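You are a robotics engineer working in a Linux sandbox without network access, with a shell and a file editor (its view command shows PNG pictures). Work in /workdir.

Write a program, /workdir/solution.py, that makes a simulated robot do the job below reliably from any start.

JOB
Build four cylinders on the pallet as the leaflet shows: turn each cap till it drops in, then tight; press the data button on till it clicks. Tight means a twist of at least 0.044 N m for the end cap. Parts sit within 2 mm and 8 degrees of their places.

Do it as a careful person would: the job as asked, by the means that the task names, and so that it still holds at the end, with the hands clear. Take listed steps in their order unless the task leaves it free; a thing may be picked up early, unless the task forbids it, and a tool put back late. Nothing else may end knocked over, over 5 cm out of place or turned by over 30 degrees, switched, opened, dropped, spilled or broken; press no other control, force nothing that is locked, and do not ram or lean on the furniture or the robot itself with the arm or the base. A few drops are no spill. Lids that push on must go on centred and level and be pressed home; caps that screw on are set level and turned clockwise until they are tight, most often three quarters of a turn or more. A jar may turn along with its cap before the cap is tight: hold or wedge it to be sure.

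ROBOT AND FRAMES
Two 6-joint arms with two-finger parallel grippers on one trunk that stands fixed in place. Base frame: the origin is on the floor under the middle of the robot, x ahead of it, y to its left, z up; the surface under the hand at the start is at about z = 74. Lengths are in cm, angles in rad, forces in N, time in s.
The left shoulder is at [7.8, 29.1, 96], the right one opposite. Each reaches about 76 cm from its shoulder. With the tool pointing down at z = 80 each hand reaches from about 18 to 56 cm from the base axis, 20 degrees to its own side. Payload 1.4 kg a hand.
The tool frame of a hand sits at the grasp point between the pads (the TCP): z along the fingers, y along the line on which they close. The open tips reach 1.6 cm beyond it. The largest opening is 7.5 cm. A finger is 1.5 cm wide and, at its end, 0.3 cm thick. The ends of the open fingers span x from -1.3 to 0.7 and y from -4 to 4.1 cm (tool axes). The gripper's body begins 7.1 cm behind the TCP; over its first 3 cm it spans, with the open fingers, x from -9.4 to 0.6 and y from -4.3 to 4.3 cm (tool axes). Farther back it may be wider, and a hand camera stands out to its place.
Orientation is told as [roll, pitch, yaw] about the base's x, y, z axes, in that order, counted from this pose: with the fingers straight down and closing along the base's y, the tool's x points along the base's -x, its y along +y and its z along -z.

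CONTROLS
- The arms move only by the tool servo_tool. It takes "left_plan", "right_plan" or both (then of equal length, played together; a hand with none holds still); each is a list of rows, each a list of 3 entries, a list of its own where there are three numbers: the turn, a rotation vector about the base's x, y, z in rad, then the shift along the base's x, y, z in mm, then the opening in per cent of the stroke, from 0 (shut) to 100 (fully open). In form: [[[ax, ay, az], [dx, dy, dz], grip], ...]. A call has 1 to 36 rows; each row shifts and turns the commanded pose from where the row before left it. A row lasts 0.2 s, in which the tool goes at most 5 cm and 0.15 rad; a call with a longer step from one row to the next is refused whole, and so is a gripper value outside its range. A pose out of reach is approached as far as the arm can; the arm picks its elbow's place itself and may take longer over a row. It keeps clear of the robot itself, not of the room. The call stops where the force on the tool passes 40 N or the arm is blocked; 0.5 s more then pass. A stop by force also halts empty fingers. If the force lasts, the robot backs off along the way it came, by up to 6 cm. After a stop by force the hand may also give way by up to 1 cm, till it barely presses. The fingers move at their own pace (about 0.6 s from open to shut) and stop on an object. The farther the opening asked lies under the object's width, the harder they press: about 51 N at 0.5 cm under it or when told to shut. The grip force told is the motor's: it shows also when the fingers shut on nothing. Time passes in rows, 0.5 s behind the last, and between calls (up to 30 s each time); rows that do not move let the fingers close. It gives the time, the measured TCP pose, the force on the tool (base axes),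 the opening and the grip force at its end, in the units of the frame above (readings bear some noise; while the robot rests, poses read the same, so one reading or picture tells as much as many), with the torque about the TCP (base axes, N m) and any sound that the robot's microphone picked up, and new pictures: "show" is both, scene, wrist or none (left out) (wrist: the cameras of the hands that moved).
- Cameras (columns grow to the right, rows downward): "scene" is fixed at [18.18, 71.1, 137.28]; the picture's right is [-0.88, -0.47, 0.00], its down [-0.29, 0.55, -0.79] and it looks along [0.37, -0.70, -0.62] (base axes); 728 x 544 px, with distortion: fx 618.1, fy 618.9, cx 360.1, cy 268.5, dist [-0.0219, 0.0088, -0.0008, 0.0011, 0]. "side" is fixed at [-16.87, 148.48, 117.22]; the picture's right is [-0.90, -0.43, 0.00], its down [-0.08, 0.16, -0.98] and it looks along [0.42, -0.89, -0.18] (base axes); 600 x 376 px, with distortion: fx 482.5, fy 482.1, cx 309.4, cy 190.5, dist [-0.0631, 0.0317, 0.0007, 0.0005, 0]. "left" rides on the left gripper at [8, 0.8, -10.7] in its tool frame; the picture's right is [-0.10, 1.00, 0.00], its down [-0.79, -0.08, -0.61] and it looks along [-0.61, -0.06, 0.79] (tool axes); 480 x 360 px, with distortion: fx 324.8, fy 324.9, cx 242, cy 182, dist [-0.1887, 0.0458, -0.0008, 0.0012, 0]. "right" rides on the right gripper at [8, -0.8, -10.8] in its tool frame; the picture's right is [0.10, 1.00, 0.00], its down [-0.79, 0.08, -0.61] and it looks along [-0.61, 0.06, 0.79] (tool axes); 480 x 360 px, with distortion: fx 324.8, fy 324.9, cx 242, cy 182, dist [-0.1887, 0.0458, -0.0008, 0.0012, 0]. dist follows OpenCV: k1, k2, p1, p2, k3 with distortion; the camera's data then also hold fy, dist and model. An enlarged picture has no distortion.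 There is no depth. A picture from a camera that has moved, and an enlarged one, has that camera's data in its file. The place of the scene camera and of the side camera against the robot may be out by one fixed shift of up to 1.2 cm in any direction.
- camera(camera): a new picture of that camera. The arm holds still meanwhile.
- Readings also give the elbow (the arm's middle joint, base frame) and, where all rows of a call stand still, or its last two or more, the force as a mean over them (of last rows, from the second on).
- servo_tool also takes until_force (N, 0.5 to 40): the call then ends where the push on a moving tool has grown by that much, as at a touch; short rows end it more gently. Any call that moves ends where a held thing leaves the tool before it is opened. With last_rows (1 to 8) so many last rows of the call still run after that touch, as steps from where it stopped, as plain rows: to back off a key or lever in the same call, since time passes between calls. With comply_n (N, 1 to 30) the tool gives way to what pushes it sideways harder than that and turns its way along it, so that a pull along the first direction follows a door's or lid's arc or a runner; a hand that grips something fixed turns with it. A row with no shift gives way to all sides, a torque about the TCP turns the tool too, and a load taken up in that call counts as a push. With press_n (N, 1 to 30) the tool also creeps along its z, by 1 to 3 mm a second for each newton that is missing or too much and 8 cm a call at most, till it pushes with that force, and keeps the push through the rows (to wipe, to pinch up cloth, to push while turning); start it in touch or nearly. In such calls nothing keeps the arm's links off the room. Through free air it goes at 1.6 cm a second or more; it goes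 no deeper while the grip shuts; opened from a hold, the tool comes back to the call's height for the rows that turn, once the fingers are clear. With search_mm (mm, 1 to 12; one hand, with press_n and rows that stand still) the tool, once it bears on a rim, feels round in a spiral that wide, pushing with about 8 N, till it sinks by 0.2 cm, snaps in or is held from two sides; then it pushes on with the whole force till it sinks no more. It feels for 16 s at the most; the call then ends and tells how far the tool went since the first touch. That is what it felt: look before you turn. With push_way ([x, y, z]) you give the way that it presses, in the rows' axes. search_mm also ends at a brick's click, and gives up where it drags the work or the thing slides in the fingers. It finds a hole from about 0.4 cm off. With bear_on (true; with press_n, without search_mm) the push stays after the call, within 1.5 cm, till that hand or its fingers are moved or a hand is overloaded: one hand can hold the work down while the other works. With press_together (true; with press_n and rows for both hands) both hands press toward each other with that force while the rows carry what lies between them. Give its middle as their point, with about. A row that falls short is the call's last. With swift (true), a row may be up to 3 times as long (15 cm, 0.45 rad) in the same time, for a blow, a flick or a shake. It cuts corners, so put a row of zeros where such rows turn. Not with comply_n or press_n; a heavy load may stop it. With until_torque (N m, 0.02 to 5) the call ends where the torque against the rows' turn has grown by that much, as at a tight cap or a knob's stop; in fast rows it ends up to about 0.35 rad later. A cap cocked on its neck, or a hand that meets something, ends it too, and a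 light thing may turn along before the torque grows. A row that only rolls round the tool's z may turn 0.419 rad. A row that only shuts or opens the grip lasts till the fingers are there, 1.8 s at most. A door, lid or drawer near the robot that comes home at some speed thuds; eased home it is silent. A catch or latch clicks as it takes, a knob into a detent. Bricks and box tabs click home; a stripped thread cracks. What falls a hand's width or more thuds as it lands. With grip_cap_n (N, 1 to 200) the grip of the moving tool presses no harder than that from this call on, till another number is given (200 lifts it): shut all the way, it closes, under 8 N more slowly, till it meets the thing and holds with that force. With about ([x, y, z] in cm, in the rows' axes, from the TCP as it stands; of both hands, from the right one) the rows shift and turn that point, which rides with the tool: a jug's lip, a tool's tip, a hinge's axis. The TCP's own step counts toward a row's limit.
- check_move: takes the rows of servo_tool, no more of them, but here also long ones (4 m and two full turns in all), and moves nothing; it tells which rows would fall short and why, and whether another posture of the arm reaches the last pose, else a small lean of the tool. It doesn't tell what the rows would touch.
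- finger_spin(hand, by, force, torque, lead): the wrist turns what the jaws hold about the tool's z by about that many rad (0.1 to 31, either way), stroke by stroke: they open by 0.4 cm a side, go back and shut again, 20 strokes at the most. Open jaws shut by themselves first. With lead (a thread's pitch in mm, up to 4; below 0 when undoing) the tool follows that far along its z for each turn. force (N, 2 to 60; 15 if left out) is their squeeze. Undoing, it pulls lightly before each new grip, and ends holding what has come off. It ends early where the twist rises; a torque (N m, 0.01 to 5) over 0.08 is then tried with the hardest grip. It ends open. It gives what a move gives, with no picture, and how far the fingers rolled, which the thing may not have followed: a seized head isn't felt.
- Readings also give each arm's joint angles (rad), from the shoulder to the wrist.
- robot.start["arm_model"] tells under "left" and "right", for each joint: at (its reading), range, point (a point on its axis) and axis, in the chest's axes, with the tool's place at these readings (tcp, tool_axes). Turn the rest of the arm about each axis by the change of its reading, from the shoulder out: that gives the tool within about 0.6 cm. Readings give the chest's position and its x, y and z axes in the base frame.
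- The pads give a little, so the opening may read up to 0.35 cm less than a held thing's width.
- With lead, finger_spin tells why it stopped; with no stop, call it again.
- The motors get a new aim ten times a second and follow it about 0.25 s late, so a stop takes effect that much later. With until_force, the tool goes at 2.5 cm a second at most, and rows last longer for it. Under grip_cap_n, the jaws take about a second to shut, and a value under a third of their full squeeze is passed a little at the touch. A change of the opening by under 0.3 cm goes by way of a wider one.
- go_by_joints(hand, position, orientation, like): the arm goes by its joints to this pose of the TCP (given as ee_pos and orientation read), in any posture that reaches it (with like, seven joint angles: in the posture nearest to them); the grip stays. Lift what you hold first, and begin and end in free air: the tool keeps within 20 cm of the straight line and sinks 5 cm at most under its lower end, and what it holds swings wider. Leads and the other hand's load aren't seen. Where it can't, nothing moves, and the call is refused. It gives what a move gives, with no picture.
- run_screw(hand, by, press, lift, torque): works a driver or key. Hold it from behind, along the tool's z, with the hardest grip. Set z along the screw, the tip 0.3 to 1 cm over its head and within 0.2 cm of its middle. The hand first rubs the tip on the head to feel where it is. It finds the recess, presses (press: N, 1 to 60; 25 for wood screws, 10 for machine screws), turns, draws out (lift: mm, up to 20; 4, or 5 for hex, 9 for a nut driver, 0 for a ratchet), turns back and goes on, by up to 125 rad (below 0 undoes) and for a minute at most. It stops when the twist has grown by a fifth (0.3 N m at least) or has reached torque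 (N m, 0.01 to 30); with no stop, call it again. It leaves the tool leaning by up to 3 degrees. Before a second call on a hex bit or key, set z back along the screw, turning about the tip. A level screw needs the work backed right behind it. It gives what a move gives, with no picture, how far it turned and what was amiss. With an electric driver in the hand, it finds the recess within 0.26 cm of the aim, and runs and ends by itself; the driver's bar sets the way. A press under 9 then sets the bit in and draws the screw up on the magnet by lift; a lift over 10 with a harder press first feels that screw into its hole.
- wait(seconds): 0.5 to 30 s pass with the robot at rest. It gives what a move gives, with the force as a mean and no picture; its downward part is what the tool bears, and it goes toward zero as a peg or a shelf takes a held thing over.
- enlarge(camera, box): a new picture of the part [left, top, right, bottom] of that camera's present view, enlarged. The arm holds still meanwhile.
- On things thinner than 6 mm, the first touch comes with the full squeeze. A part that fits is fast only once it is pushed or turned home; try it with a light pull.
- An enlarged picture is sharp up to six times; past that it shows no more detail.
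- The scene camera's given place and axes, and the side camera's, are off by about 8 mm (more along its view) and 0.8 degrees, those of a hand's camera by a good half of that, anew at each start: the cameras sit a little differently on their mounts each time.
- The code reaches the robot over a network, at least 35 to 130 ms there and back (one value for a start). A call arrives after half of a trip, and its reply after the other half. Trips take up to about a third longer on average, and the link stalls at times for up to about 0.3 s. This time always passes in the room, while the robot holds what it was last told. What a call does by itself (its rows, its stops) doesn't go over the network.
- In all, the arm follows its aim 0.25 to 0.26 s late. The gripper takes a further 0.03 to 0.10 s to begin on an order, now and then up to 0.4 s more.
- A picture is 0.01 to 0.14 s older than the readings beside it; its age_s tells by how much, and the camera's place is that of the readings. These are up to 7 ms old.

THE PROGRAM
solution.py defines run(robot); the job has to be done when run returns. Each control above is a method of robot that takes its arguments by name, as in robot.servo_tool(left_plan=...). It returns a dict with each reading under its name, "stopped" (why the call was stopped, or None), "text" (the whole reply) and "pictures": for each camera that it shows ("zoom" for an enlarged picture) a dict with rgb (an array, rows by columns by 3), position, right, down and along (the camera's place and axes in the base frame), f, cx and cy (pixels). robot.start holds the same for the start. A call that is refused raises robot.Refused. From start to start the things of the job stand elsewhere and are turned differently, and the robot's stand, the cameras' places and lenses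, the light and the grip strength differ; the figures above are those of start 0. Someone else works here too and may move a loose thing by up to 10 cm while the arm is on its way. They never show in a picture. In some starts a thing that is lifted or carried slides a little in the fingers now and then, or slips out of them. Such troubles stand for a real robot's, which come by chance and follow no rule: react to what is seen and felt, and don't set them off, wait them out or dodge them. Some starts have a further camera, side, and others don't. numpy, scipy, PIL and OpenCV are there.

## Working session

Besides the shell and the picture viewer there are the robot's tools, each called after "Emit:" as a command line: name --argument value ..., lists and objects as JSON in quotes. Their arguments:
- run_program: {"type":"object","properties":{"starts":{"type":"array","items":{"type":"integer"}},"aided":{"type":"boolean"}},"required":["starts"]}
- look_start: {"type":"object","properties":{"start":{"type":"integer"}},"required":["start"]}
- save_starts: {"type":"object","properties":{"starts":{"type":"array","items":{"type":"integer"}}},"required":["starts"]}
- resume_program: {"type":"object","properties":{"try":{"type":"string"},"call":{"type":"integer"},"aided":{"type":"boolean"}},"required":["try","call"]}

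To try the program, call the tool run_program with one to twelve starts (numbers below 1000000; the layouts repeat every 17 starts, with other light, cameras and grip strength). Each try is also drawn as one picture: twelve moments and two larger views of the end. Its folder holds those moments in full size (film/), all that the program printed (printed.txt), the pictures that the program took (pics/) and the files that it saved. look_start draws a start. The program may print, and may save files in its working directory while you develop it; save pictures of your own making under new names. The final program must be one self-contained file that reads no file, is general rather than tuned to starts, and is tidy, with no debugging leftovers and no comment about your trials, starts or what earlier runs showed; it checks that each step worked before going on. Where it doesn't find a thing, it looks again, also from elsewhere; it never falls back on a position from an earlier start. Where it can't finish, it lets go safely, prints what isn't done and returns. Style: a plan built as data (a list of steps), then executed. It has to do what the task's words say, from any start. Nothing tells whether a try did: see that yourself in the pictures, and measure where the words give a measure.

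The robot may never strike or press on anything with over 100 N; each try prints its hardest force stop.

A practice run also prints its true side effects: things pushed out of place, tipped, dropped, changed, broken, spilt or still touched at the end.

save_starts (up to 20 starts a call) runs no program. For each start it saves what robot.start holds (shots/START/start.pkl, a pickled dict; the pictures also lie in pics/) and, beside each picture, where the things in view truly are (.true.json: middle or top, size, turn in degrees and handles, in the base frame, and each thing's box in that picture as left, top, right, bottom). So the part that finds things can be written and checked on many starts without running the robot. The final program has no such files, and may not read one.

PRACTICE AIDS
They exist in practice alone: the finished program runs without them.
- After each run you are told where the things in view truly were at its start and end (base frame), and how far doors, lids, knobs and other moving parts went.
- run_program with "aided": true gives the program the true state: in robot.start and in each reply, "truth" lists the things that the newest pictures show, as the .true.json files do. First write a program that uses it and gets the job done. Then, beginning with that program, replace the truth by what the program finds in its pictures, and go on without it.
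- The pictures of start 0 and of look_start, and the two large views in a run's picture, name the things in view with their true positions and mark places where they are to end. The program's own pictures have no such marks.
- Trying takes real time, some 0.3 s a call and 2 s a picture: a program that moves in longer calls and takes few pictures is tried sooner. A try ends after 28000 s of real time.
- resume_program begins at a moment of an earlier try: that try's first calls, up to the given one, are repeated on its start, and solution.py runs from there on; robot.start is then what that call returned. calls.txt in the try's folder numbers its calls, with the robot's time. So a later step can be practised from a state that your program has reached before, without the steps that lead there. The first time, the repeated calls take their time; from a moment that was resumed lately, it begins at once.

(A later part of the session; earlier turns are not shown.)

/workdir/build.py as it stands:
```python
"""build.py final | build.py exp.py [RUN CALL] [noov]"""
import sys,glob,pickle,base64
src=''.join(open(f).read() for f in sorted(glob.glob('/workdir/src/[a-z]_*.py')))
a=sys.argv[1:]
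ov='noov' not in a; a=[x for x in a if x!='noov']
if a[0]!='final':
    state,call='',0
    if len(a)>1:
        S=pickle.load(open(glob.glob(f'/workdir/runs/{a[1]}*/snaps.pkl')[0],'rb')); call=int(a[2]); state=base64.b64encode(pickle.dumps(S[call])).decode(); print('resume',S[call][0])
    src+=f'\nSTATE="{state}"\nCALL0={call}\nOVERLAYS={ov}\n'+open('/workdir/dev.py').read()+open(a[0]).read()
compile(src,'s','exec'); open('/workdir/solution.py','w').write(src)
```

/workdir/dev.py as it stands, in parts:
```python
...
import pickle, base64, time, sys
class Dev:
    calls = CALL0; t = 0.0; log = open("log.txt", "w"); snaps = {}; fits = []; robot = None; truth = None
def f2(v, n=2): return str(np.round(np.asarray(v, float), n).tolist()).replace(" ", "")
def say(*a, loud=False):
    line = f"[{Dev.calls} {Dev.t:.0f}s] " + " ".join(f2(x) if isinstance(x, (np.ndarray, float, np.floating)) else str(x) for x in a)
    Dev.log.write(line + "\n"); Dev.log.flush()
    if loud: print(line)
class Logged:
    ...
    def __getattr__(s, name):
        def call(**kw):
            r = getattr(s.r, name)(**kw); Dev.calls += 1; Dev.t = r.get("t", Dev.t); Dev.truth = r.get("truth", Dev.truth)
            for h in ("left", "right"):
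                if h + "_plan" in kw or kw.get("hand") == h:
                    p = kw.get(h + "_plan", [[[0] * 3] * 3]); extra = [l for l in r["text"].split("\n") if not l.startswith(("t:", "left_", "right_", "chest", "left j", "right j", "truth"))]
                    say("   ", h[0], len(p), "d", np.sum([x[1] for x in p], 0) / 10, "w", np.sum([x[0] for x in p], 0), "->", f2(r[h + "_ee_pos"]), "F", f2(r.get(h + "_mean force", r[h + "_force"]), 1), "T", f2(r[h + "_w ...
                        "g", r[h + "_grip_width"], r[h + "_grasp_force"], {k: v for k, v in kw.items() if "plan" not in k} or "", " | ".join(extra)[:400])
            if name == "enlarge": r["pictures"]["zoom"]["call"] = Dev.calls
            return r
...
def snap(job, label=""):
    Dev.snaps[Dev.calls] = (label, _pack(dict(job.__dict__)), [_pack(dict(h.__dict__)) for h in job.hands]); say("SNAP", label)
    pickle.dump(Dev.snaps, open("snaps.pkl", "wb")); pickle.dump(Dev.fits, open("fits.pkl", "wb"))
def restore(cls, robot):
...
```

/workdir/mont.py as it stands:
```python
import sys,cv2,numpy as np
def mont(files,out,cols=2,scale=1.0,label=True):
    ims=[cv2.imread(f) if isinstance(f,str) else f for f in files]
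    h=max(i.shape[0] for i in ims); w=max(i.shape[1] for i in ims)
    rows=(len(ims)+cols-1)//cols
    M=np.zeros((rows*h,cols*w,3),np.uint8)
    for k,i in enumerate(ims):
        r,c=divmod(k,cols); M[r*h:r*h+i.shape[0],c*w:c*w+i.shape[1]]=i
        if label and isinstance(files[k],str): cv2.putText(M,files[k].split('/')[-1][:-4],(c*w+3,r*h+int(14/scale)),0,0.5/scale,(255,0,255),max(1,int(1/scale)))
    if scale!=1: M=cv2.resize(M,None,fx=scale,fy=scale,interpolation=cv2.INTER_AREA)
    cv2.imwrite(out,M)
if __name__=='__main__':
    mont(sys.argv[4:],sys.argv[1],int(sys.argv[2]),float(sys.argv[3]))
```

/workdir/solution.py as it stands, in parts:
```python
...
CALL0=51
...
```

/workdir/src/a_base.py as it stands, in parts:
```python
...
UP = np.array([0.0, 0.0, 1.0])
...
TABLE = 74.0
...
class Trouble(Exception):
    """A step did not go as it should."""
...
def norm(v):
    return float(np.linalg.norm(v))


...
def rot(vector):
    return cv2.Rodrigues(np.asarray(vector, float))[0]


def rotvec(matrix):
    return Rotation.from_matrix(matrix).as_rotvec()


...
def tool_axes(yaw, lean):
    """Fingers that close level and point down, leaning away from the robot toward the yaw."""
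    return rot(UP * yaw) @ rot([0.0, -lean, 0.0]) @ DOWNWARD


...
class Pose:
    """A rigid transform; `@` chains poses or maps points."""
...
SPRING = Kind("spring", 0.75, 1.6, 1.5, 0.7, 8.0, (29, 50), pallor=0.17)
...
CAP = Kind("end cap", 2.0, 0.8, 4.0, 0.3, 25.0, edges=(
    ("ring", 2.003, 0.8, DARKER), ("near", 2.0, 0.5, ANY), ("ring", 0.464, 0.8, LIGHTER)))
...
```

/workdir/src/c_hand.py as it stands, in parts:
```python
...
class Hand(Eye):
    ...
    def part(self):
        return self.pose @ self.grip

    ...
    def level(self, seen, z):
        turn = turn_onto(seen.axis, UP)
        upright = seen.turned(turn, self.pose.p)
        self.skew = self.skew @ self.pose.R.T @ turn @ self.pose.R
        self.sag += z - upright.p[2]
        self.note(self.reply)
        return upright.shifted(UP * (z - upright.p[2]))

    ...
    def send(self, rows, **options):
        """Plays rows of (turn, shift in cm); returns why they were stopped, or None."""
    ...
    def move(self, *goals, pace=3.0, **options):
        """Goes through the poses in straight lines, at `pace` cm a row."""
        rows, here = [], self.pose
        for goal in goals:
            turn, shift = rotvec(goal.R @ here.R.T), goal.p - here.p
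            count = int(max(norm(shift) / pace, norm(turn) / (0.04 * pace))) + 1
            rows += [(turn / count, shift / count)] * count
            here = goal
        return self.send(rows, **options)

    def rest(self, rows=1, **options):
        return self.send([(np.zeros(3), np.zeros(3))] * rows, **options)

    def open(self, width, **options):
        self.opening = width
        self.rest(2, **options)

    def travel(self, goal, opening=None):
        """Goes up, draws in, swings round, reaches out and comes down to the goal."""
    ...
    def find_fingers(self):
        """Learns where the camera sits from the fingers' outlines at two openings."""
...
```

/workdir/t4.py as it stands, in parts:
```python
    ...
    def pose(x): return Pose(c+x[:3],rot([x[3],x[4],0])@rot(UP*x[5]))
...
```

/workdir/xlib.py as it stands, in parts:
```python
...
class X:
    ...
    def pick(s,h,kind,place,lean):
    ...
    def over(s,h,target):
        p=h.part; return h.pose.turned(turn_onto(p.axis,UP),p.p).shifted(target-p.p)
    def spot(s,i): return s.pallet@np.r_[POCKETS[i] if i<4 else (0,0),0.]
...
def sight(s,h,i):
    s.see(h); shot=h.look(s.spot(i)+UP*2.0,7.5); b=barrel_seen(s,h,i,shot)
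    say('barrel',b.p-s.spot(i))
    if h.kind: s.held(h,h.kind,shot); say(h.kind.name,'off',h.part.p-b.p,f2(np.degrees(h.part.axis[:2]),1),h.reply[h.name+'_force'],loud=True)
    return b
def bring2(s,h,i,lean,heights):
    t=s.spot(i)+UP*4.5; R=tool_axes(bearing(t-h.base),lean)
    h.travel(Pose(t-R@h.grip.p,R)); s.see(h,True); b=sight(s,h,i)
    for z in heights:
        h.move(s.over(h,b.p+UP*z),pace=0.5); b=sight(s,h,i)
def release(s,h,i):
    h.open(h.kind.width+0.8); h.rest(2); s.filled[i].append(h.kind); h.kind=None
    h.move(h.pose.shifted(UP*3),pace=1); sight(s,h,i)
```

```bash
cd /workdir/runs/011_start1; awk -F'[[ ]' '$2<137' log.txt | grep -v "pallet\|barrel\|grip \[" | cut -c1-200 | head -90; du -sh .
```

```text
[53 45s]     l 9 d [-6.78,9.48,-1.61] w [-0.0,0.0,0.11] -> [35.1,16.25,82.98] F [-0.6,-0.3,1.7] T [0.02,0.07,-0.03] g 2.82 0.1  
[54 46s]     l 1 d [-0.19,0.13,-0.56] w [-0.0,0.02,0.0] -> [34.86,16.42,82.4] F [-3.3,0.2,-0.2] T [-0.06,-0.03,0.01] g 2.82 0.1  
[55 46s]   fit 55 large piston [35.33,15.41,73.95] moved [0.35,-0.2,-0.05] tilt [-0.2,-0.8] q 0.96 81
[56 47s]     l 3 d [0.15,-0.98,-3.25] w [0.02,-0.01,-0.0] -> [35.1,15.42,79.16] F [1.2,0.6,2.1] T [0.01,0.15,-0.08] g 2.82 0.1  
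[57 47s]   fit 57 large piston [35.2,15.03,73.96] moved [-0.1,-0.27,-0.04] tilt [-0.3,0.1] q 1.0 81
[58 48s]     l 2 d [-0.06,-0.31,-1.79] w [0.0,-0.01,0.0] -> [35.03,15.11,77.39] F [0.0,1.1,1.1] T [-0.07,0.04,-0.04] g 2.82 0.0  
[58 48s] grasp err [-0.01,0.0,0.02]
[59 50s]     l 2 d [0.0,0.0,0.0] w [0.0,0.0,0.0] -> [34.94,15.1,77.23] F [1.2,-0.2,0.4] T [0.0,0.01,0.03] g 0.66 36.7 {'grip_cap_n': 15.0} 
[60 51s]     l 3 d [0.0,0.0,0.0] w [0.0,0.0,0.0] -> [34.94,15.1,77.23] F [0.8,-0.1,0.3] T [0.0,0.03,0.01] g 0.66 37.1  
[60 51s] width large piston 0.66
[61 53s]     l 3 d [0.0,0.0,3.0] w [0.0,0.0,0.0] -> [34.73,15.26,79.86] F [-0.2,0.1,-2.6] T [-0.05,-0.04,-0.01] g 0.66 36.8  
[62 53s]   fit 62 large piston [34.96,15.17,76.6] moved [0.02,-0.05,-0.02] tilt [0.9,-0.5] q 1.0 52
[63 55s]     l 8 d [6.74,-8.25,6.01] w [-0.01,-0.01,-0.14] -> [41.76,7.05,86.54] F [-0.3,0.0,2.2] T [0.08,0.03,-0.04] g 0.66 36.4  
[64 56s]     l 1 d [-0.29,-0.04,-0.67] w [0.01,0.01,-0.0] -> [41.39,6.87,85.82] F [-1.5,2.2,0.8] T [0.01,0.04,0.01] g 0.66 36.4  
[67 56s]   fit 67 large piston [41.67,6.72,82.37] moved [0.02,-0.01,-0.03] tilt [-0.8,0.7] q 0.95 22
[67 56s] large piston off [0.04,-0.12,4.81] [-0.8,0.7] [-1.5, 2.2, 0.8]
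[68 57s]     l 4 d [0.0,0.09,-1.9] w [0.01,0.01,-0.0] -> [41.34,6.87,83.91] F [1.2,-0.5,0.8] T [0.0,0.02,-0.03] g 0.66 36.8  
[70 57s]   fit 70 large piston [41.51,6.79,80.55] moved [-0.05,0.04,0.06] tilt [1.0,-0.9] q 0.98 52
[70 57s] large piston off [-0.08,-0.05,3.0] [1.0,-0.9] [1.2, -0.5, 0.8]
[71 59s]     l 2 d [0.03,0.09,-0.5] w [-0.02,-0.02,0.0] -> [41.41,7.08,83.16] F [5.3,-4.6,0.3] T [0.04,0.1,-0.03] g 0.66 36.8  
[73 59s]   fit 73 large piston [41.65,6.95,79.67] moved [0.03,-0.02,-0.05] tilt [0.3,-0.7] q 0.83 52
[73 59s] large piston off [-0.08,-0.05,2.13] [0.3,-0.7] [5.3, -4.6, 0.3]
[74 60s]     l 1 d [0.06,0.09,-0.23] w [-0.01,-0.0,-0.0] -> [41.4,7.09,83.11] F [1.8,-0.9,1.6] T [0.05,0.07,-0.01] g 0.66 36.4  
[76 60s]   fit 76 large piston [41.67,6.91,79.62] moved [0.02,-0.01,-0.03] tilt [0.6,-0.2] q 0.94 52
[76 60s] large piston off [-0.05,-0.07,2.1] [0.6,-0.2] [1.8, -0.9, 1.6]
[77 61s]     l 2 d [0.02,0.08,-0.8] w [-0.0,-0.01,-0.0] -> [41.37,7.14,83.03] F [-1.8,-0.4,5.0] T [0.12,0.06,0.05] g 0.66 36.5  
[79 61s]   fit 79 large piston [41.66,6.95,79.65] moved [-0.02,0.02,0.03] tilt [-0.6,0.3] q 0.88 52
[79 61s] large piston off [-0.06,-0.06,2.14] [-0.6,0.3] [-1.8, -0.4, 5.0]
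[79 61s] SNAP piston in
[80 62s]     l 2 d [0.0,0.0,0.0] w [0.0,0.0,0.0] -> [41.33,7.13,82.57] F [0.1,-0.2,2.0] T [0.06,0.07,-0.02] g 1.66 0.0  
[81 63s]     l 2 d [0.0,0.0,0.0] w [0.0,0.0,0.0] -> [41.33,7.14,82.57] F [0.6,-0.7,1.2] T [0.06,0.09,0.02] g 1.66 0.1  
[82 64s]     l 4 d [0.0,0.0,3.0] w [-0.0,0.0,0.0] -> [41.32,7.2,84.69] F [-1.2,0.9,-1.3] T [0.01,-0.09,0.04] g 1.66 0.0  
[84 64s] SNAP piston done
[85 67s]     l 11 d [-17.17,3.77,-2.66] w [0.01,0.02,-0.23] -> [24.4,10.94,82.65] F [0.2,0.8,2.1] T [0.06,0.1,0.03] g 3.46 0.0  
[86 68s]     l 1 d [-0.25,0.03,-0.62] w [0.01,0.01,-0.0] -> [24.13,11.11,81.91] F [-3.5,3.6,0.4] T [-0.05,-0.13,0.08] g 3.46 0.3  
[87 68s]   fit 87 spring [23.8,9.17,74.12] moved [-0.15,0.23,0.12] tilt [-0.5,0.1] q 0.82 160
[88 70s]     l 3 d [-0.61,-1.7,-3.04] w [-0.0,-0.01,-0.0] -> [23.49,9.22,78.96] F [1.1,1.1,1.9] T [0.03,0.09,-0.05] g 3.46 0.1  
[89 70s]   fit 89 spring [23.56,9.06,73.91] moved [-0.18,-0.12,-0.09] tilt [0.1,0.3] q 0.86 160
[90 71s]     l 2 d [-0.03,-0.04,-1.87] w [-0.01,0.0,0.01] -> [23.5,9.22,78.55] F [-1.9,3.2,2.1] T [0.09,0.1,0.02] g 3.46 0.0  left hand out of reach, approached as far as the arm can: row 1 (row 1: th
[90 71s] grasp err [0.04,0.04,1.46]
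[91 73s]     l 2 d [0.0,0.0,0.0] w [0.0,0.0,0.0] -> [23.53,9.26,78.45] F [-0.1,0.4,0.6] T [0.02,0.02,0.01] g 0.0 40.0 {'grip_cap_n': 8.0} 
[92 74s]     l 3 d [0.0,0.0,0.0] w [0.0,0.0,0.0] -> [23.52,9.27,78.45] F [-0.3,-0.2,0.5] T [0.0,-0.01,0.03] g 0.0 40.2  
[92 74s] width spring 0.0
[93 76s]     l 3 d [0.0,0.0,3.0] w [-0.0,0.0,0.0] -> [23.37,9.36,81.23] F [3.5,-1.8,-2.1] T [-0.03,-0.02,-0.07] g 0.0 40.5  
[94 76s]   fit 94 spring [23.35,9.19,76.72] moved [-0.07,0.02,-0.06] tilt [-0.4,0.3] q 0.05 153
[95 79s]     l 13 d [18.4,-2.17,5.9] w [-0.01,0.0,0.25] -> [42.04,7.15,87.41] F [-1.4,2.0,-0.4] T [-0.01,-0.04,-0.04] g 0.0 39.7  
[98 79s]   fit 98 spring [42.14,6.91,82.98] moved [0.0,0.0,0.0] tilt [-1.7,1.1] q 0.0 89
[98 79s] spring off [0.46,0.04,5.39] [-1.7,1.1] [-1.4, 2.0, -0.4]
[99 81s]     l 5 d [-0.34,-0.12,-2.28] w [0.02,0.03,-0.0] -> [41.57,7.04,85.21] F [-0.6,1.4,0.2] T [0.03,0.02,-0.02] g 0.0 40.6  
[101 81s]   fit 101 spring [41.53,6.86,80.84] moved [0.0,0.0,0.0] tilt [0.4,0.2] q 0.0 147
[101 81s] spring off [-0.14,-0.01,3.27] [0.4,0.2] [-0.6, 1.4, 0.2]
[102 82s]     l 2 d [0.11,-0.01,-0.57] w [0.0,-0.01,0.0] -> [41.74,6.92,84.81] F [1.4,-0.9,1.2] T [0.03,0.1,-0.03] g 0.0 39.9  
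[104 82s]   fit 104 spring [41.73,6.75,80.46] moved [0.0,0.0,0.0] tilt [-0.1,0.2] q 0.0 150
[104 82s] spring off [0.07,-0.07,2.84] [-0.1,0.2] [1.4, -0.9, 1.2]
[105 84s]     l 2 d [-0.07,0.06,-0.64] w [0.0,0.0,-0.0] -> [41.64,6.97,84.17] F [0.0,0.7,1.0] T [0.01,0.04,-0.01] g 0.0 39.8  
[107 84s]   fit 107 spring [41.63,6.8,79.78] moved [0.0,0.0,0.0] tilt [-0.0,0.2] q 0.0 153
[107 84s] spring off [-0.01,-0.04,2.22] [-0.0,0.2] [0.0, 0.7, 1.0]
[108 85s]     l 1 d [0.01,0.03,-0.42] w [0.0,0.0,-0.0] -> [41.68,7.16,83.6] F [-6.0,3.2,0.5] T [0.0,-0.07,0.07] g 0.0 39.7  
[110 85s]   fit 110 spring [41.66,7.01,79.23] moved [0.0,0.0,0.0] tilt [0.1,-0.2] q 0.0 148
[110 85s] spring off [-0.05,0.03,1.67] [0.1,-0.2] [-6.0, 3.2, 0.5]
[110 85s] SNAP spring in
[111 86s]     l 2 d [0.0,0.0,0.0] w [0.0,0.0,0.0] -> [41.62,7.07,83.47] F [-2.6,1.8,0.0] T [0.02,0.0,-0.02] g 2.3 0.0  
[112 87s]     l 2 d [0.0,0.0,0.0] w [0.0,0.0,0.0] -> [41.63,7.07,83.48] F [-1.5,1.4,0.1] T [-0.03,-0.01,-0.02] g 2.3 0.1  
[113 89s]     l 4 d [0.0,0.0,3.0] w [-0.0,-0.0,-0.0] -> [41.51,7.17,85.91] F [0.3,0.5,-1.0] T [-0.01,0.01,-0.01] g 2.3 0.0  
[115 89s] SNAP spring done
[116 92s]     l 12 d [-16.19,-16.89,-4.33] w [-0.03,-0.02,-0.55] -> [25.36,-10.01,82.3] F [0.6,-1.7,2.2] T [0.11,0.04,0.0] g 6.0 0.0  
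[117 92s]     l 1 d [-0.04,0.29,-0.72] w [0.01,0.01,-0.0] -> [25.38,-9.59,81.52] F [-0.2,-1.8,1.9] T [0.1,0.05,0.03] g 6.0 0.1  
[118 92s]   fit 118 end cap [24.33,-11.97,74.21] moved [0.03,0.23,0.21] tilt [-0.5,0.5] q 0.95 100
[119 94s]     l 3 d [-1.23,-2.07,-3.42] w [-0.01,-0.01,0.0] -> [24.09,-11.41,77.98] F [-2.1,2.4,1.0] T [0.05,0.03,-0.02] g 6.0 0.0  
[120 94s]   fit 120 end cap [24.03,-12.0,73.97] moved [-0.25,-0.09,-0.03] tilt [-0.9,0.6] q 1.0 99
[121 95s]     l 1 d [-0.18,-0.42,-1.21] w [-0.02,-0.03,0.01] -> [24.03,-12.17,76.98] F [2.9,-5.5,-1.7] T [0.13,0.05,0.01] g 6.0 0.1  
[121 95s] grasp err [0.12,-0.34,0.21]
[122 97s]     l 2 d [0.0,0.0,0.0] w [0.0,0.0,0.0] -> [24.05,-11.97,76.74] F [0.8,-0.8,0.5] T [0.04,0.05,-0.04] g 3.86 24.0 {'grip_cap_n': 25.0} 
[123 98s]     l 3 d [0.0,0.0,0.0] w [0.0,0.0,0.0] -> [24.05,-11.97,76.73] F [0.7,-0.5,0.7] T [0.06,0.01,-0.03] g 3.86 24.2  
[123 98s] width end cap 3.86
[124 99s]     l 3 d [0.0,0.0,3.0] w [-0.0,-0.0,-0.0] -> [24.0,-11.81,79.11] F [1.5,0.1,-1.3] T [-0.08,-0.04,-0.02] g 3.86 24.3  
[125 99s]   fit 125 end cap [23.75,-12.0,76.04] moved [-0.14,-0.21,0.07] tilt [-0.8,2.0] q 0.1 89
[125 99s] SNAP cap held
[126 102s]     l 14 d [17.83,19.07,6.8] w [-0.0,0.01,0.54] -> [41.84,6.99,86.79] F [-0.1,-0.7,-1.1] T [-0.01,-0.08,0.07] g 3.86 24.2  
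[127 103s]     l 1 d [-0.01,0.27,-0.88] w [0.0,0.01,0.0] -> [41.75,7.26,85.8] F [-4.7,0.5,0.5] T [0.02,0.01,0.05] g 3.86 24.1  
[130 103s]   fit 130 end cap [41.26,4.67,79.32] moved [0.32,-0.49,0.53] tilt [1.9,13.9] q 0.0 0
[130 103s] end cap off [-15.42,-64.05,-18.43] [74.6,289.0] [-4.7, 0.5, 0.5]
[131 111s]     l 36 d [3.24,13.67,11.08] w [0.09,-0.02,-0.0] -> [44.97,20.82,96.43] F [-3.9,0.1,-1.7] T [-0.02,-0.02,0.04] g 3.86 24.1  
[132 119s]     l 36 d [3.24,13.67,11.08] w [0.09,-0.02,-0.0] -> [49.61,33.39,107.2] F [-0.4,-0.3,-1.4] T [-0.01,-0.37,0.0] g 3.86 23.8  left hand out of reach, approached as far as the arm can: row 34
[133 120s]     l 36 d [3.24,13.67,11.08] w [0.09,-0.02,-0.0] -> [49.8,33.75,107.47] F [3.9,0.0,2.3] T [-0.03,-0.35,0.0] g 3.86 24.3  left hand out of reach, approached as far as the arm can: row 2 (ro
[134 120s]     l 29 d [2.61,11.01,8.92] w [0.07,-0.02,-0.0] -> [49.71,34.17,107.38] F [-2.5,-0.3,-3.4] T [0.01,-0.44,0.01] g 3.86 23.4  left hand out of reach, approached as far as the arm can: row 2 
[136 120s]   fit 136 end cap [-342.16,-1515.43,-338.15] moved [0.0,0.0,0.0] tilt [1242.5,6228.9] q 0.0 0
[136 120s] end cap off [-6910814.83,-26061382.9,-5230264.02] [30326926.0,114499358.2] [-2.5, -0.3, -3.4]
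31M	.
```

```bash
cd /workdir
python3 - <<'E'
import numpy as np, cv2
from scipy.spatial.transform import Rotation as R
sk=np.eye(3); A=R.random(random_state=1).as_matrix()
for i in range(36):
    P=A@sk; sk=sk@P.T@R.from_rotvec(np.random.randn(3)*.01).as_matrix()@P
    if i%7==0: print(i,np.abs(sk@sk.T-np.eye(3)).max())
s=open('src/c_hand.py').read()
s=s.replace("self.skew = self.skew @ self.pose.R.T @ turn @ self.pose.R","self.skew = rot(rotvec(self.skew @ self.pose.R.T @ turn @ self.pose.R))")
s=s.replace("""            turn, shift = rotvec(goal.R @ here.R.T), goal.p - here.p
""","""            turn, shift = rotvec(goal.R @ here.R.T), goal.p - here.p
            if not (norm(shift) < 60.0 and TABLE - 3.0 < goal.p[2] < TABLE + 40.0):
                raise Trouble(f"the {self.name} arm was about to leave its work space")
""")
open('src/c_hand.py','w').write(s)
s=open('dev.py').read()
s=s.replace("""        def call(**kw):
""","""        def call(**kw):
            if Dev.calls - CALL0 > Dev.most or time.monotonic() - Dev.began > Dev.longest: raise Watchdog("WATCHDOG")
""").replace("class Dev:\n","class Watchdog(BaseException): pass\nclass Dev:\n    most = 300; longest = 1500; began = time.monotonic()\n")
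open('dev.py','w').write(s)
E
grep "^\[90 " runs/011_start1/log.txt | cut -c150-600; cd runs/011_start1;  python3 ../../mont.py ../../view/a.png 2 0.62 o070_large*.jpg o079_large*.jpg o084*.jpg o120*.jpg
```

```text
0 4.440892098500626e-16
7 1.170175067954915e-12
14 2.564468637444861e-09
21 5.575179424566201e-06
28 0.012193679943089508
35 8695835765619.277
 approached as far as the arm can: row 1 (row 1: the arm would meet the robot's body; short by 0.5 cm and 0.0 rad)
```

View /workdir/view/a.png

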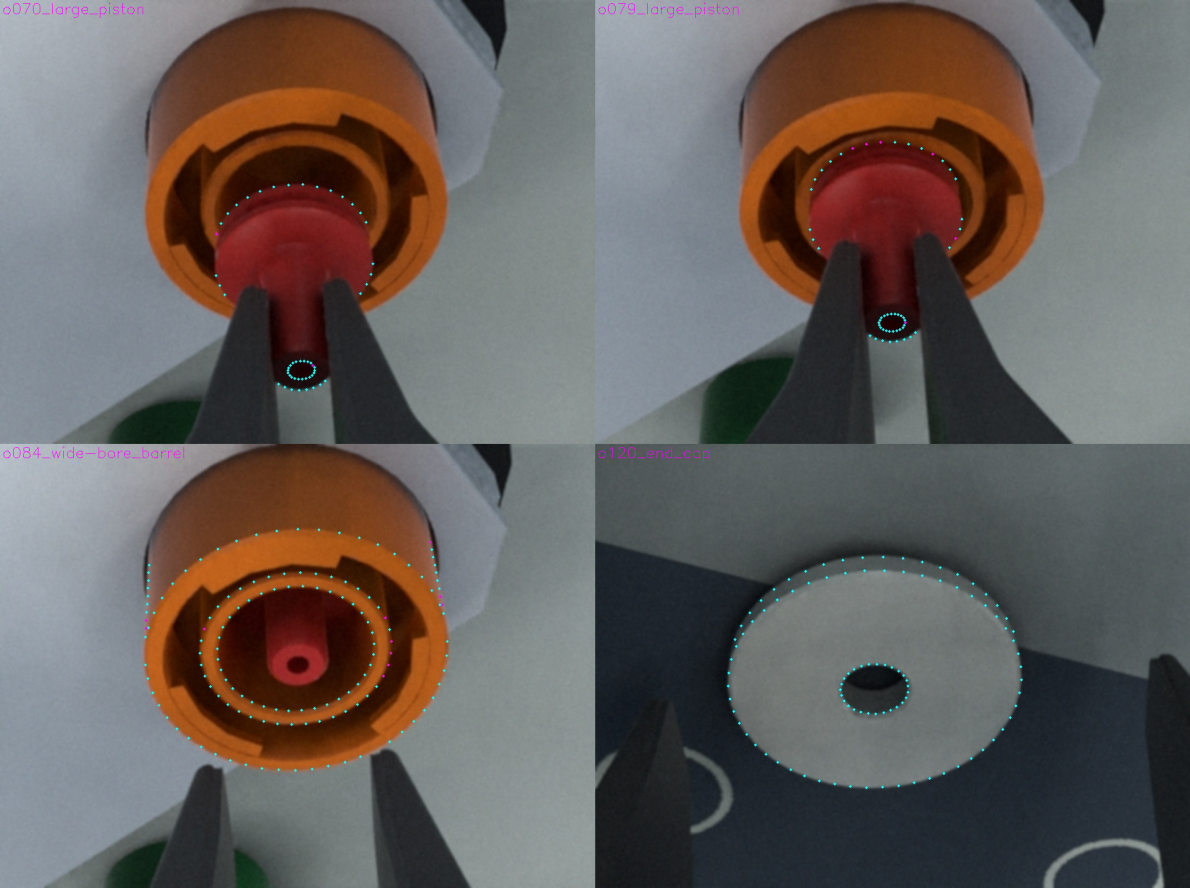

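```bash
cd /workdir; cat > x3.py <<'E'
def run(robot):
    robot=Logged(robot); s=restore(X,robot); h=s.hands[1]; i=s.i; lean=0.33
    s.hands[0].travel(Pose([22,40,100],tool_axes(0.3,0.1)))
    m0=h.mount; h.travel(Pose([36,-20,92],tool_axes(0,0.1))); say(h.find_fingers(),h.mount.p-m0.p,loud=True)
    s.pick(h,SPRING,np.array([41.3,-16.9,74]),lean)
    bring2(s,h,i,lean,(3.1,2.7)); snap(s,'spring over')
    h.rest(4,press_n=4,search_mm=3,push_way=[0,0,-1]); say(h.reply['text'][-300:],loud=True); sight(s,h,i)
    release(s,h,i); snap(s,'spring done')
    s.pick(h,CAP,np.array([41.7,-29.7,74]),lean); snap(s,'cap held')
    bring2(s,h,i,lean,(3.3,2.9)); snap(s,'cap over')
E
cat xlib.py x3.py > x.py; python3 build.py x.py 011 84
```

```text
resume piston done
```

Emit:
resume_program --try "011_start1" --call 84

```text
start 1: the program ran to its end; ended at 133 s after 54 calls; force stops 0; side effects: wj cap is still touched; picture: runs/012_start1/film.png
truly, at the start (base frame, cm): workpiece pallet middle [38.8, 2.5, 76.4], turned 180.0 degrees; wide-bore barrel middle [59.3, 31.4, 75.2], turned 114.0 degrees; large piston middle [27.4, 3.2, 75.1], turned -11.0 degrees; coil spring middle [41.3, -16.9, 74.8], turned -116.0 degrees; narrow-bore barrel middle [49.9, -1.1, 75.2], turned -154.0 degrees; small piston middle [31.2, 21.0, 75.1], turned -62.0 degrees; coil spring middle [24.6, 10.5, 74.8], turned -156.0 degrees; wide-bore barrel middle [39.2, 24.8, 75.2], turned 6.0 degrees; large piston middle [35.5, 16.1, 75.1], turned -171.0 degrees; coil spring middle [52.3, -24.5, 74.8], turned -53.0 degrees; narrow-bore barrel middle [31.3, 35.1, 75.2], turned 41.0 degrees; small piston middle [48.7, 14.5, 75.1], turned -66.0 degrees; coil spring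 middle [24.4, -4.3, 74.8], turned -3.0 degrees; end cap middle [41.7, -29.7, 74.4], turned 56.0 degrees; end cap middle [25.6, -10.3, 74.4], turned 16.0 degrees; end cap middle [27.9, -26.3, 74.4], turned 64.0 degrees
truly, at the end (base frame, cm): workpiece pallet middle [38.8, 2.5, 76.4], turned 180.0 degrees; wide-bore barrel middle [59.3, 31.4, 75.2], turned 114.0 degrees; large piston middle [27.4, 3.2, 75.1], turned -11.0 degrees; coil spring middle [42.0, 7.9, 79.0], turned -82.0 degrees; narrow-bore barrel middle [49.9, -1.1, 75.2], turned -154.0 degrees; small piston middle [31.2, 21.0, 75.1], turned -62.0 degrees; coil spring middle [24.6, 10.5, 74.8], turned -156.0 degrees; wide-bore barrel middle [42.1, 8.0, 78.7], turned -19.0 degrees; large piston middle [42.0, 7.9, 78.8], turned -164.0 degrees; coil spring middle [52.3, -24.5, 74.8], turned -53.0 degrees; narrow-bore barrel middle [31.3, 35.1, 75.2], turned 41.0 degrees; small piston middle [48.7, 14.5, 75.1], turned -66.0 degrees; coil spring middle [24.4, -4.3, 74.8], turned -3.0 degrees; end cap middle [42.0, 8.1, 80.8], turned 102.0 degrees; end cap middle [25.6, -10.3, 74.4], turned 16.0 degrees; end cap middle [27.9, -26.3, 74.4], turned 64.0 degrees
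[91 75s] True [-0.13,0.36,0.25]
[98 83s] width spring 1.47
[104 88s] spring off [-0.59,-0.81,5.51] [-0.9,-0.9] [-5.0, -4.5, 0.3]
[107 90s] spring off [0.04,-0.09,3.11] [-0.6,-0.3] [-6.1, -6.9, -0.6]
[110 92s] spring off [0.1,0.1,2.62] [-0.2,0.1] [-3.2, -3.8, 0.9]
[111 110s] , 1.169, 0.663, 1.592, -0.012]
right_elbow: [21.6, -13.51, 112.29]
right joints allow a turn about the tool's z of: [2.094, -2.094]
the right tool went since the first touch: [0.03, 0.03, -0.23]
chest position: [-0.0, 0.01, 96.0]
chest axes: [[1.0, 0.0, 0.0001], [0.0, 1.0, 0.0], [-0.0001, 0.0, 1.0]]
[113 110s] spring off [0.24,0.25,2.35] [2.3,3.5] [-1.2, -1.8, 6.9]
[125 123s] width end cap 3.84
[132 130s] end cap off [0.02,0.11,4.53] [-0.1,0.1] [6.7, 7.7, 0.5]
[135 132s] end cap off [-0.08,0.14,3.59] [-0.2,-0.4] [6.6, 5.8, 0.2]
[138 133s] end cap off [-0.08,0.11,2.9] [0.1,0.4] [-3.6, -3.8, 0.0]
```

```bash
cd /workdir/runs/012_start1; grep -v "pallet\|grip \[" log.txt | sed -n '8,200p' | cut -c1-330;  python3 ../../mont.py ../../view/a.png 3 0.45 o110_spring.jpg o113_spring.jpg o118*.jpg o127*.jpg o135_end*.jpg o138_end*.jpg
```

```text
[94 78s]     r 3 d [0.36,0.42,-3.47] w [-0.01,-0.01,0.0] -> [40.65,-16.92,78.23] F [-0.1,-1.8,1.8] T [-0.04,0.12,0.03] g 3.54 0.1  
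[95 78s]   fit 95 spring [41.23,-16.96,73.96] moved [0.03,-0.04,-0.04] tilt [-0.2,0.4] q 0.9 160
[96 79s]     r 2 d [0.33,-0.1,-1.7] w [-0.02,-0.01,-0.0] -> [40.88,-16.93,76.51] F [-0.2,0.1,0.7] T [-0.01,0.04,0.04] g 3.54 0.2  
[96 79s] grasp err [-0.1,0.09,-0.02]
[97 82s]     r 2 d [0.0,0.0,0.0] w [0.0,0.0,0.0] -> [40.91,-17.01,76.39] F [0.5,0.1,0.2] T [-0.01,0.04,0.03] g 1.47 10.9 {'grip_cap_n': 8.0} 
[98 83s]     r 3 d [0.0,0.0,0.0] w [0.0,0.0,0.0] -> [40.91,-17.01,76.39] F [-0.0,-0.1,0.4] T [0.02,0.02,-0.02] g 1.47 10.2  
[98 83s] width spring 1.47
[99 84s]     r 3 d [0.0,0.0,3.0] w [0.0,0.0,0.0] -> [40.74,-17.1,79.04] F [3.1,0.7,-2.6] T [0.04,-0.1,0.0] g 1.47 10.6  
[100 84s]   fit 100 spring [41.05,-17.0,76.66] moved [0.02,0.03,0.01] tilt [0.4,0.4] q 0.89 155
[101 88s]     r 15 d [0.82,23.83,5.96] w [0.01,-0.0,0.45] -> [41.61,6.84,85.47] F [-5.0,-4.5,0.3] T [-0.01,-0.02,-0.01] g 1.47 10.8  
[104 88s]   fit 104 wide-bore barrel [42.46,7.89,77.57] moved [-0.04,-0.08,0.13] tilt [-0.4,-0.1] q 0.96 138
[104 88s] barrel [-0.04,-0.08,-0.55]
[104 88s]   fit 104 spring [41.87,7.09,83.08] moved [-0.02,-0.02,0.05] tilt [-0.9,-0.9] q 0.75 110
[104 88s] spring off [-0.59,-0.81,5.51] [-0.9,-0.9] [-5.0, -4.5, 0.3]
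[105 90s]     r 6 d [0.62,0.84,-2.41] w [-0.02,0.01,0.0] -> [42.18,7.61,83.07] F [-6.1,-6.9,-0.6] T [0.03,-0.05,-0.03] g 1.47 10.7  
[107 90s]   fit 107 wide-bore barrel [42.39,7.93,77.56] moved [-0.04,-0.07,0.12] tilt [-0.4,-0.2] q 0.92 111
[107 90s] barrel [-0.04,-0.07,-0.56]
[107 90s]   fit 107 spring [42.43,7.84,80.67] moved [0.01,-0.0,-0.03] tilt [-0.6,-0.3] q 0.78 154
[107 90s] spring off [0.04,-0.09,3.11] [-0.6,-0.3] [-6.1, -6.9, -0.6]
[108 92s]     r 1 d [-0.01,0.1,-0.41] w [-0.0,0.01,-0.0] -> [42.26,7.78,82.59] F [-3.2,-3.8,0.9] T [-0.02,-0.04,0.03] g 1.47 10.6  
[110 92s]   fit 110 wide-bore barrel [42.4,7.9,77.55] moved [-0.05,-0.07,0.11] tilt [-0.2,-0.1] q 0.92 110
[110 92s] barrel [-0.05,-0.07,-0.57]
[110 92s]   fit 110 spring [42.5,8.01,80.17] moved [0.01,0.01,-0.0] tilt [-0.2,0.1] q 0.76 155
[110 92s] spring off [0.1,0.1,2.62] [-0.2,0.1] [-3.2, -3.8, 0.9]
[110 92s] SNAP spring over
[111 110s]     r 4 d [0.0,0.0,0.0] w [0.0,0.0,0.0] -> [42.4,7.9,82.01] F [0.6,0.7,5.8] T [0.03,-0.06,-0.05] g 1.47 10.3 {'press_n': 4, 'search_mm': 3, 'push_way': [0, 0, -1]} the right tool went since the first touch: [0.03, 0.03, -0.23]
[111 110s] , 1.169, 0.663, 1.592, -0.012]
right_elbow: [21.6, -13.51, 112.29]
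right joints allow a turn about the tool's z of: [2.094, -2.094]
the right tool went since the first touch: [0.03, 0.03, -0.23]
chest position: [-0.0, 0.01, 96.0]
chest axes: [[1.0, 0.0, 0.0001], [0.0, 1.0, 0.0], [-0.0001, 0.0, 1.0]]
[113 110s]   fit 113 wide-bore barrel [42.43,7.9,77.51] moved [0.0,-0.03,0.07] tilt [0.0,0.4] q 0.92 110
[113 110s] barrel [0.0,-0.03,-0.61]
[113 110s]   fit 113 spring [42.67,8.15,79.86] moved [-0.11,-0.13,0.11] tilt [2.3,3.5] q 0.82 153
[113 110s] spring off [0.24,0.25,2.35] [2.3,3.5] [-1.2, -1.8, 6.9]
[114 111s]     r 2 d [0.0,0.0,0.0] w [0.0,0.0,0.0] -> [42.23,7.55,81.61] F [-0.8,-0.5,5.0] T [-0.05,-0.07,-0.05] g 2.26 0.1  
[115 112s]     r 2 d [0.0,0.0,0.0] w [0.0,0.0,0.0] -> [42.23,7.55,81.61] F [-1.2,-1.2,5.4] T [-0.04,-0.07,-0.01] g 2.27 0.1  
[116 113s]     r 4 d [0.0,0.0,3.0] w [0.0,0.0,0.0] -> [40.91,6.22,82.01] F [-1.4,-2.8,-1.2] T [0.01,-0.06,-0.03] g 2.27 0.1  
[118 113s]   fit 118 wide-bore barrel [42.2,7.99,77.48] moved [-0.08,-0.07,0.04] tilt [-0.2,-0.1] q 0.82 89
[118 113s] barrel [-0.08,-0.07,-0.64]
[118 113s] SNAP spring done
[119 118s]     r 19 d [-0.28,-35.93,-0.82] w [0.01,-0.01,-0.8] -> [40.62,-29.71,81.43] F [1.1,0.4,1.3] T [-0.03,0.13,-0.02] g 5.97 0.1  
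[120 118s]   fit 120 end cap [41.78,-29.82,73.72] moved [0.38,0.08,-0.28] tilt [-0.2,0.2] q 0.99 100
[121 119s]     r 3 d [0.66,-0.08,-4.17] w [-0.01,-0.0,0.01] -> [41.31,-29.57,77.25] F [0.7,-0.4,2.2] T [0.01,0.1,0.06] g 5.97 0.1  
[122 119s]   fit 122 end cap [41.74,-29.7,73.98] moved [-0.01,0.09,-0.02] tilt [-0.1,0.1] q 0.96 100
[123 120s]     r 1 d [0.17,-0.13,-1.3] w [-0.01,-0.01,0.0] -> [41.47,-29.69,75.91] F [0.1,0.2,1.9] T [0.04,0.06,0.01] g 5.97 0.0  
[123 120s] grasp err [-0.01,0.01,-0.04]
[124 122s]     r 2 d [0.0,0.0,0.0] w [0.0,0.0,0.0] -> [41.5,-29.76,75.89] F [0.3,0.0,1.0] T [0.01,0.09,0.01] g 3.84 25.5 {'grip_cap_n': 25.0} 
[125 123s]     r 3 d [0.0,0.0,0.0] w [0.0,0.0,0.0] -> [41.51,-29.78,75.91] F [0.4,0.2,1.2] T [-0.01,0.03,0.02] g 3.84 25.7  
[125 123s] width end cap 3.84
[126 124s]     r 3 d [0.0,0.0,3.0] w [0.0,0.0,0.0] -> [41.18,-29.81,78.44] F [-0.3,0.6,-1.7] T [-0.01,-0.08,-0.01] g 3.84 25.1  
[127 124s]   fit 127 end cap [41.37,-29.82,76.55] moved [-0.02,-0.1,0.02] tilt [0.5,0.1] q 0.78 91
[127 124s] SNAP cap held
[128 129s]     r 21 d [0.95,37.74,6.07] w [0.0,-0.0,0.8] -> [42.35,7.94,85.12] F [0.1,0.6,1.5] T [-0.05,0.06,0.01] g 3.84 25.4  
[129 130s]     r 1 d [-0.22,-0.01,-0.61] w [-0.0,0.01,0.0] -> [42.16,7.98,84.34] F [6.7,7.7,0.5] T [-0.11,0.09,0.03] g 3.84 26.0  
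[132 130s]   fit 132 wide-bore barrel [42.3,8.01,77.5] moved [-0.1,-0.1,0.06] tilt [-0.0,0.3] q 0.86 93
[132 130s] barrel [-0.1,-0.1,-0.62]
[132 130s]   fit 132 end cap [42.31,8.12,82.03] moved [-0.01,0.01,-0.0] tilt [-0.1,0.1] q 0.85 72
[132 130s] end cap off [0.02,0.11,4.53] [-0.1,0.1] [6.7, 7.7, 0.5]
[133 132s]     r 3 d [-0.01,-0.12,-1.23] w [0.0,0.0,0.0] -> [42.11,7.96,83.34] F [6.6,5.8,0.2] T [-0.05,0.07,0.04] g 3.84 25.5  
[135 132s]   fit 135 wide-bore barrel [42.34,7.98,77.52] moved [-0.08,-0.07,0.08] tilt [-0.1,0.2] q 0.88 68
[135 132s] barrel [-0.08,-0.07,-0.6]
[135 132s]   fit 135 end cap [42.26,8.11,81.11] moved [-0.0,-0.0,0.01] tilt [-0.2,-0.4] q 0.77 91
[135 132s] end cap off [-0.08,0.14,3.59] [-0.2,-0.4] [6.6, 5.8, 0.2]
[136 133s]     r 2 d [0.08,-0.12,-0.69] w [-0.01,0.0,-0.0] -> [42.19,7.83,82.51] F [-3.6,-3.8,0.0] T [0.03,-0.05,-0.03] g 3.84 25.9  
[138 133s]   fit 138 wide-bore barrel [42.4,7.84,77.45] moved [-0.08,-0.07,0.01] tilt [0.0,0.2] q 0.89 35
[138 133s] barrel [-0.08,-0.07,-0.67]
[138 133s]   fit 138 end cap [42.32,7.95,80.35] moved [-0.01,-0.02,0.02] tilt [0.1,0.4] q 0.82 91
[138 133s] end cap off [-0.08,0.11,2.9] [0.1,0.4] [-3.6, -3.8, 0.0]
[138 133s] SNAP cap over
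```

View /workdir/view/a.png

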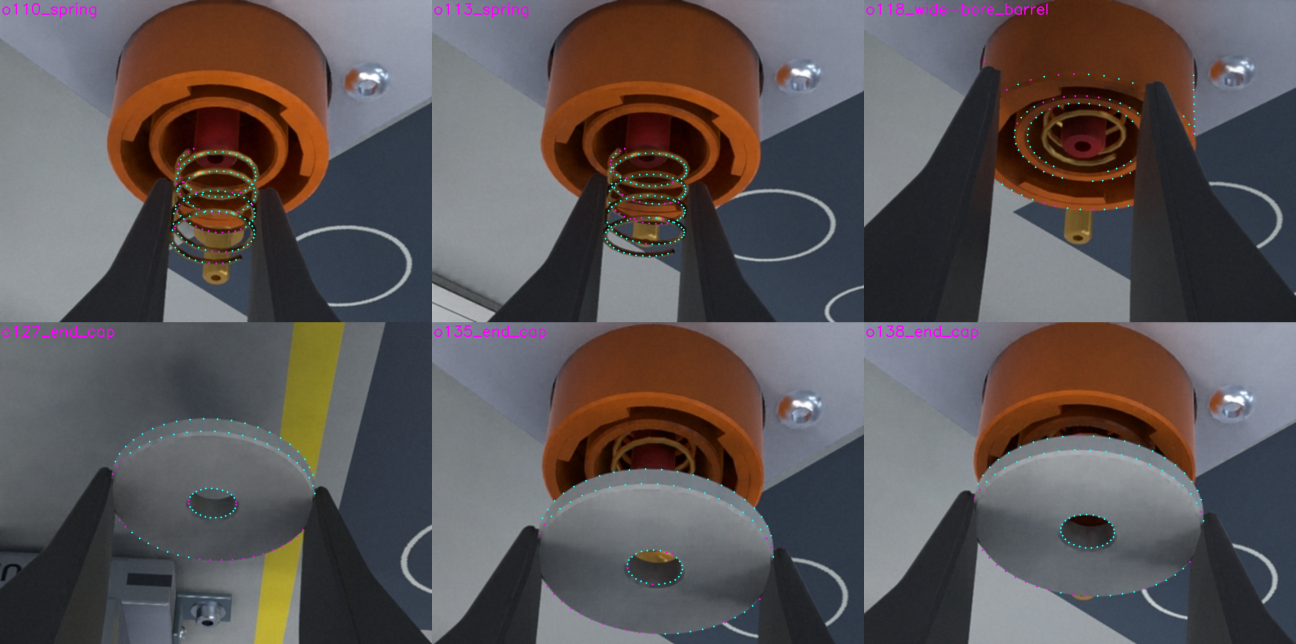

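```bash
cd /workdir
cat >> xlib.py <<'E'
def tr(near):
    T=Dev.truth; T=T['things'] if isinstance(T,dict) else T
    return ' '.join(f"{t['name'].split()[-1]} z{t['centre'][2]} y{t['yaw']:.0f} t{t['tilt']}"+str({k:v for k,v in t.items() if k not in('name','centre','size','yaw','tilt','foot_top_z','box')} or '') for t in T if norm(np.array(t['centre'][:2])-near[:2])<2.5 and ('cap' in t['name'] or 'barrel' in t['name']))
def extra(h): return ' | '.join(l for l in h.reply['text'].split('\n') if not l.startswith(("t:", "left_", "right_", "chest", "left j", "right j", "truth")))[:250]
E
cat > x4.py <<'E'
def run(robot):
    robot=Logged(robot); s=restore(X,robot); h=s.hands[1]; i=s.i; lean=0.33
    b=sight(s,h,i)
    def turn(a,dz=0,**kw):
        n=int(abs(a)/0.1)+1; h.send([(UP*a/n,UP*dz/n)]*n,about=list(map(float,h.part.p-h.pose.p)),**kw)
    def tell(tag):
        e=extra(h); T=h.reply['right_wrist_torque']; b=sight(s,h,i); say(tag,'T',T,tr(s.spot(i)),e,loud=True); return b
    turn(0.8); b=tell('wound')
    h.move(s.over(h,b.p+UP*2.75),pace=0.5); b=tell('near')
    h.move(s.over(h,b.p+UP*2.2),pace=0.5); b=tell('down'); snap(s,'cap on')
    h.move(s.over(h,b.p+UP*(h.part.p[2]-b.p[2]-0.6)),pace=0.5); b=tell('down2')
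    for k in range(6):
        turn(-0.28); b=tell('turn')
    snap(s,'turned')
E
cat xlib.py x4.py > x.py; python3 build.py x.py 012 138
```

```text
resume cap over
```

Emit:
resume_program --try "012_start1" --call 138 --aided true

```text
start 1: the program ran to its end; ended at 149 s after 33 calls; force stops 0; side effects: wj cap is still touched; picture: runs/013_start1/film.png
truly, at the start (base frame, cm): workpiece pallet middle [38.8, 2.5, 76.4], turned 180.0 degrees; wide-bore barrel middle [59.3, 31.4, 75.2], turned 114.0 degrees; large piston middle [27.4, 3.2, 75.1], turned -11.0 degrees; coil spring middle [41.3, -16.9, 74.8], turned -116.0 degrees; narrow-bore barrel middle [49.9, -1.1, 75.2], turned -154.0 degrees; small piston middle [31.2, 21.0, 75.1], turned -62.0 degrees; coil spring middle [24.6, 10.5, 74.8], turned -156.0 degrees; wide-bore barrel middle [39.2, 24.8, 75.2], turned 6.0 degrees; large piston middle [35.5, 16.1, 75.1], turned -171.0 degrees; coil spring middle [52.3, -24.5, 74.8], turned -53.0 degrees; narrow-bore barrel middle [31.3, 35.1, 75.2], turned 41.0 degrees; small piston middle [48.7, 14.5, 75.1], turned -66.0 degrees; coil spring middle [24.4, -4.3, 74.8], turned -3.0 degrees; end cap middle [41.7, -29.7, 74.4], turned 56.0 degrees; end cap middle [25.6, -10.3, 74.4], turned 16.0 degrees; end cap middle [27.9, -26.3, 74.4], turned 64.0 degrees
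truly, at the end (base frame, cm): workpiece pallet middle [38.8, 2.5, 76.4], turned 180.0 degrees; wide-bore barrel middle [59.3, 31.4, 75.2], turned 114.0 degrees; large piston middle [27.4, 3.2, 75.1], turned -11.0 degrees; coil spring middle [42.0, 8.0, 79.0], turned -119.0 degrees; narrow-bore barrel middle [49.9, -1.1, 75.2], turned -154.0 degrees; small piston middle [31.2, 21.0, 75.1], turned -62.0 degrees; coil spring middle [24.6, 10.5, 74.8], turned -156.0 degrees; wide-bore barrel middle [42.1, 8.0, 78.7], turned -56.0 degrees; large piston middle [42.0, 8.0, 78.8], turned 158.0 degrees; coil spring middle [52.3, -24.5, 74.8], turned -53.0 degrees; narrow-bore barrel middle [31.3, 35.1, 75.2], turned 41.0 degrees; small piston middle [48.7, 14.5, 75.1], turned -66.0 degrees; coil spring middle [24.4, -4.3, 74.8], turned -3.0 degrees; end cap middle [43.1, 8.5, 80.4], turned 51.0 degrees; end cap middle [25.6, -10.3, 74.4], turned 16.0 degrees; end cap middle [27.9, -26.3, 74.4], turned 64.0 degrees
[141 0s] end cap off [-0.09,0.1,2.83] [0.2,0.4] [-1.7, -1.4, 0.0]
[144 137s] end cap off [-0.06,-0.12,2.73] [-1.0,0.9] [-0.8, -0.7, -0.3]
[144 137s] wound T [0.1, -0.06, 0.0] barrel z78.7 y-19 t0 cap z80.8 y147 t1 
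[147 138s] end cap off [-0.15,-0.02,2.65] [0.1,0.3] [3.9, 3.6, 0.9]
[147 138s] near T [-0.08, 0.01, 0.01] barrel z78.7 y-19 t0 cap z80.7 y147 t1 
[150 139s] end cap off [0.0,-0.13,2.59] [0.1,0.4] [-2.1, -1.6, 0.8]
[150 139s] down T [-0.07, 0.05, -0.02] barrel z78.7 y-19 t0 cap z80.5 y147 t1 
[153 140s] end cap off [0.05,-0.04,2.5] [-0.2,-0.1] [-0.6, -0.2, 3.0]
[153 140s] down2 T [-0.08, -0.01, 0.01] barrel z78.8 y-19 t1 cap z80.4 y147 t0 
[156 141s] end cap off [0.22,0.32,2.27] [0.1,-1.5] [7.9, 6.5, 2.5]
[156 141s] turn T [-0.09, 0.09, 0.09] barrel z78.8 y-22 t1 cap z80.4 y132 t2 
[159 143s] end cap off [0.26,0.34,2.31] [-0.2,-1.7] [-2.5, -3.2, 1.0]
[159 143s] turn T [-0.01, 0.0, 0.07] barrel z78.8 y-34 t1 cap z80.4 y116 t2 
[162 144s] end cap off [0.39,0.34,2.34] [-0.4,-1.8] [4.4, 4.4, 2.8]
[162 144s] turn T [-0.11, 0.07, 0.02] barrel z78.7 y-46 t0 cap z80.4 y100 t2 
[165 146s] end cap off [0.71,0.64,2.41] [-0.9,-2.5] [6.6, 6.2, 1.1]
[165 146s] turn T [-0.11, 0.1, 0.05] barrel z78.8 y-47 t1 cap z80.4 y83 t3 
[168 147s] end cap off [0.84,0.66,2.43] [-1.5,-3.0] [3.4, 3.5, 0.5]
[168 147s] turn T [0.04, -0.06, 0.05] barrel z78.7 y-50 t0 cap z80.4 y67 t3 
[171 149s] end cap off [1.05,0.61,2.42] [-2.1,-2.5] [-2.4, -4.0, 0.2]
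[171 149s] turn T [0.1, -0.02, 0.08] barrel z78.7 y-56 t0 cap z80.4 y51 t3
```

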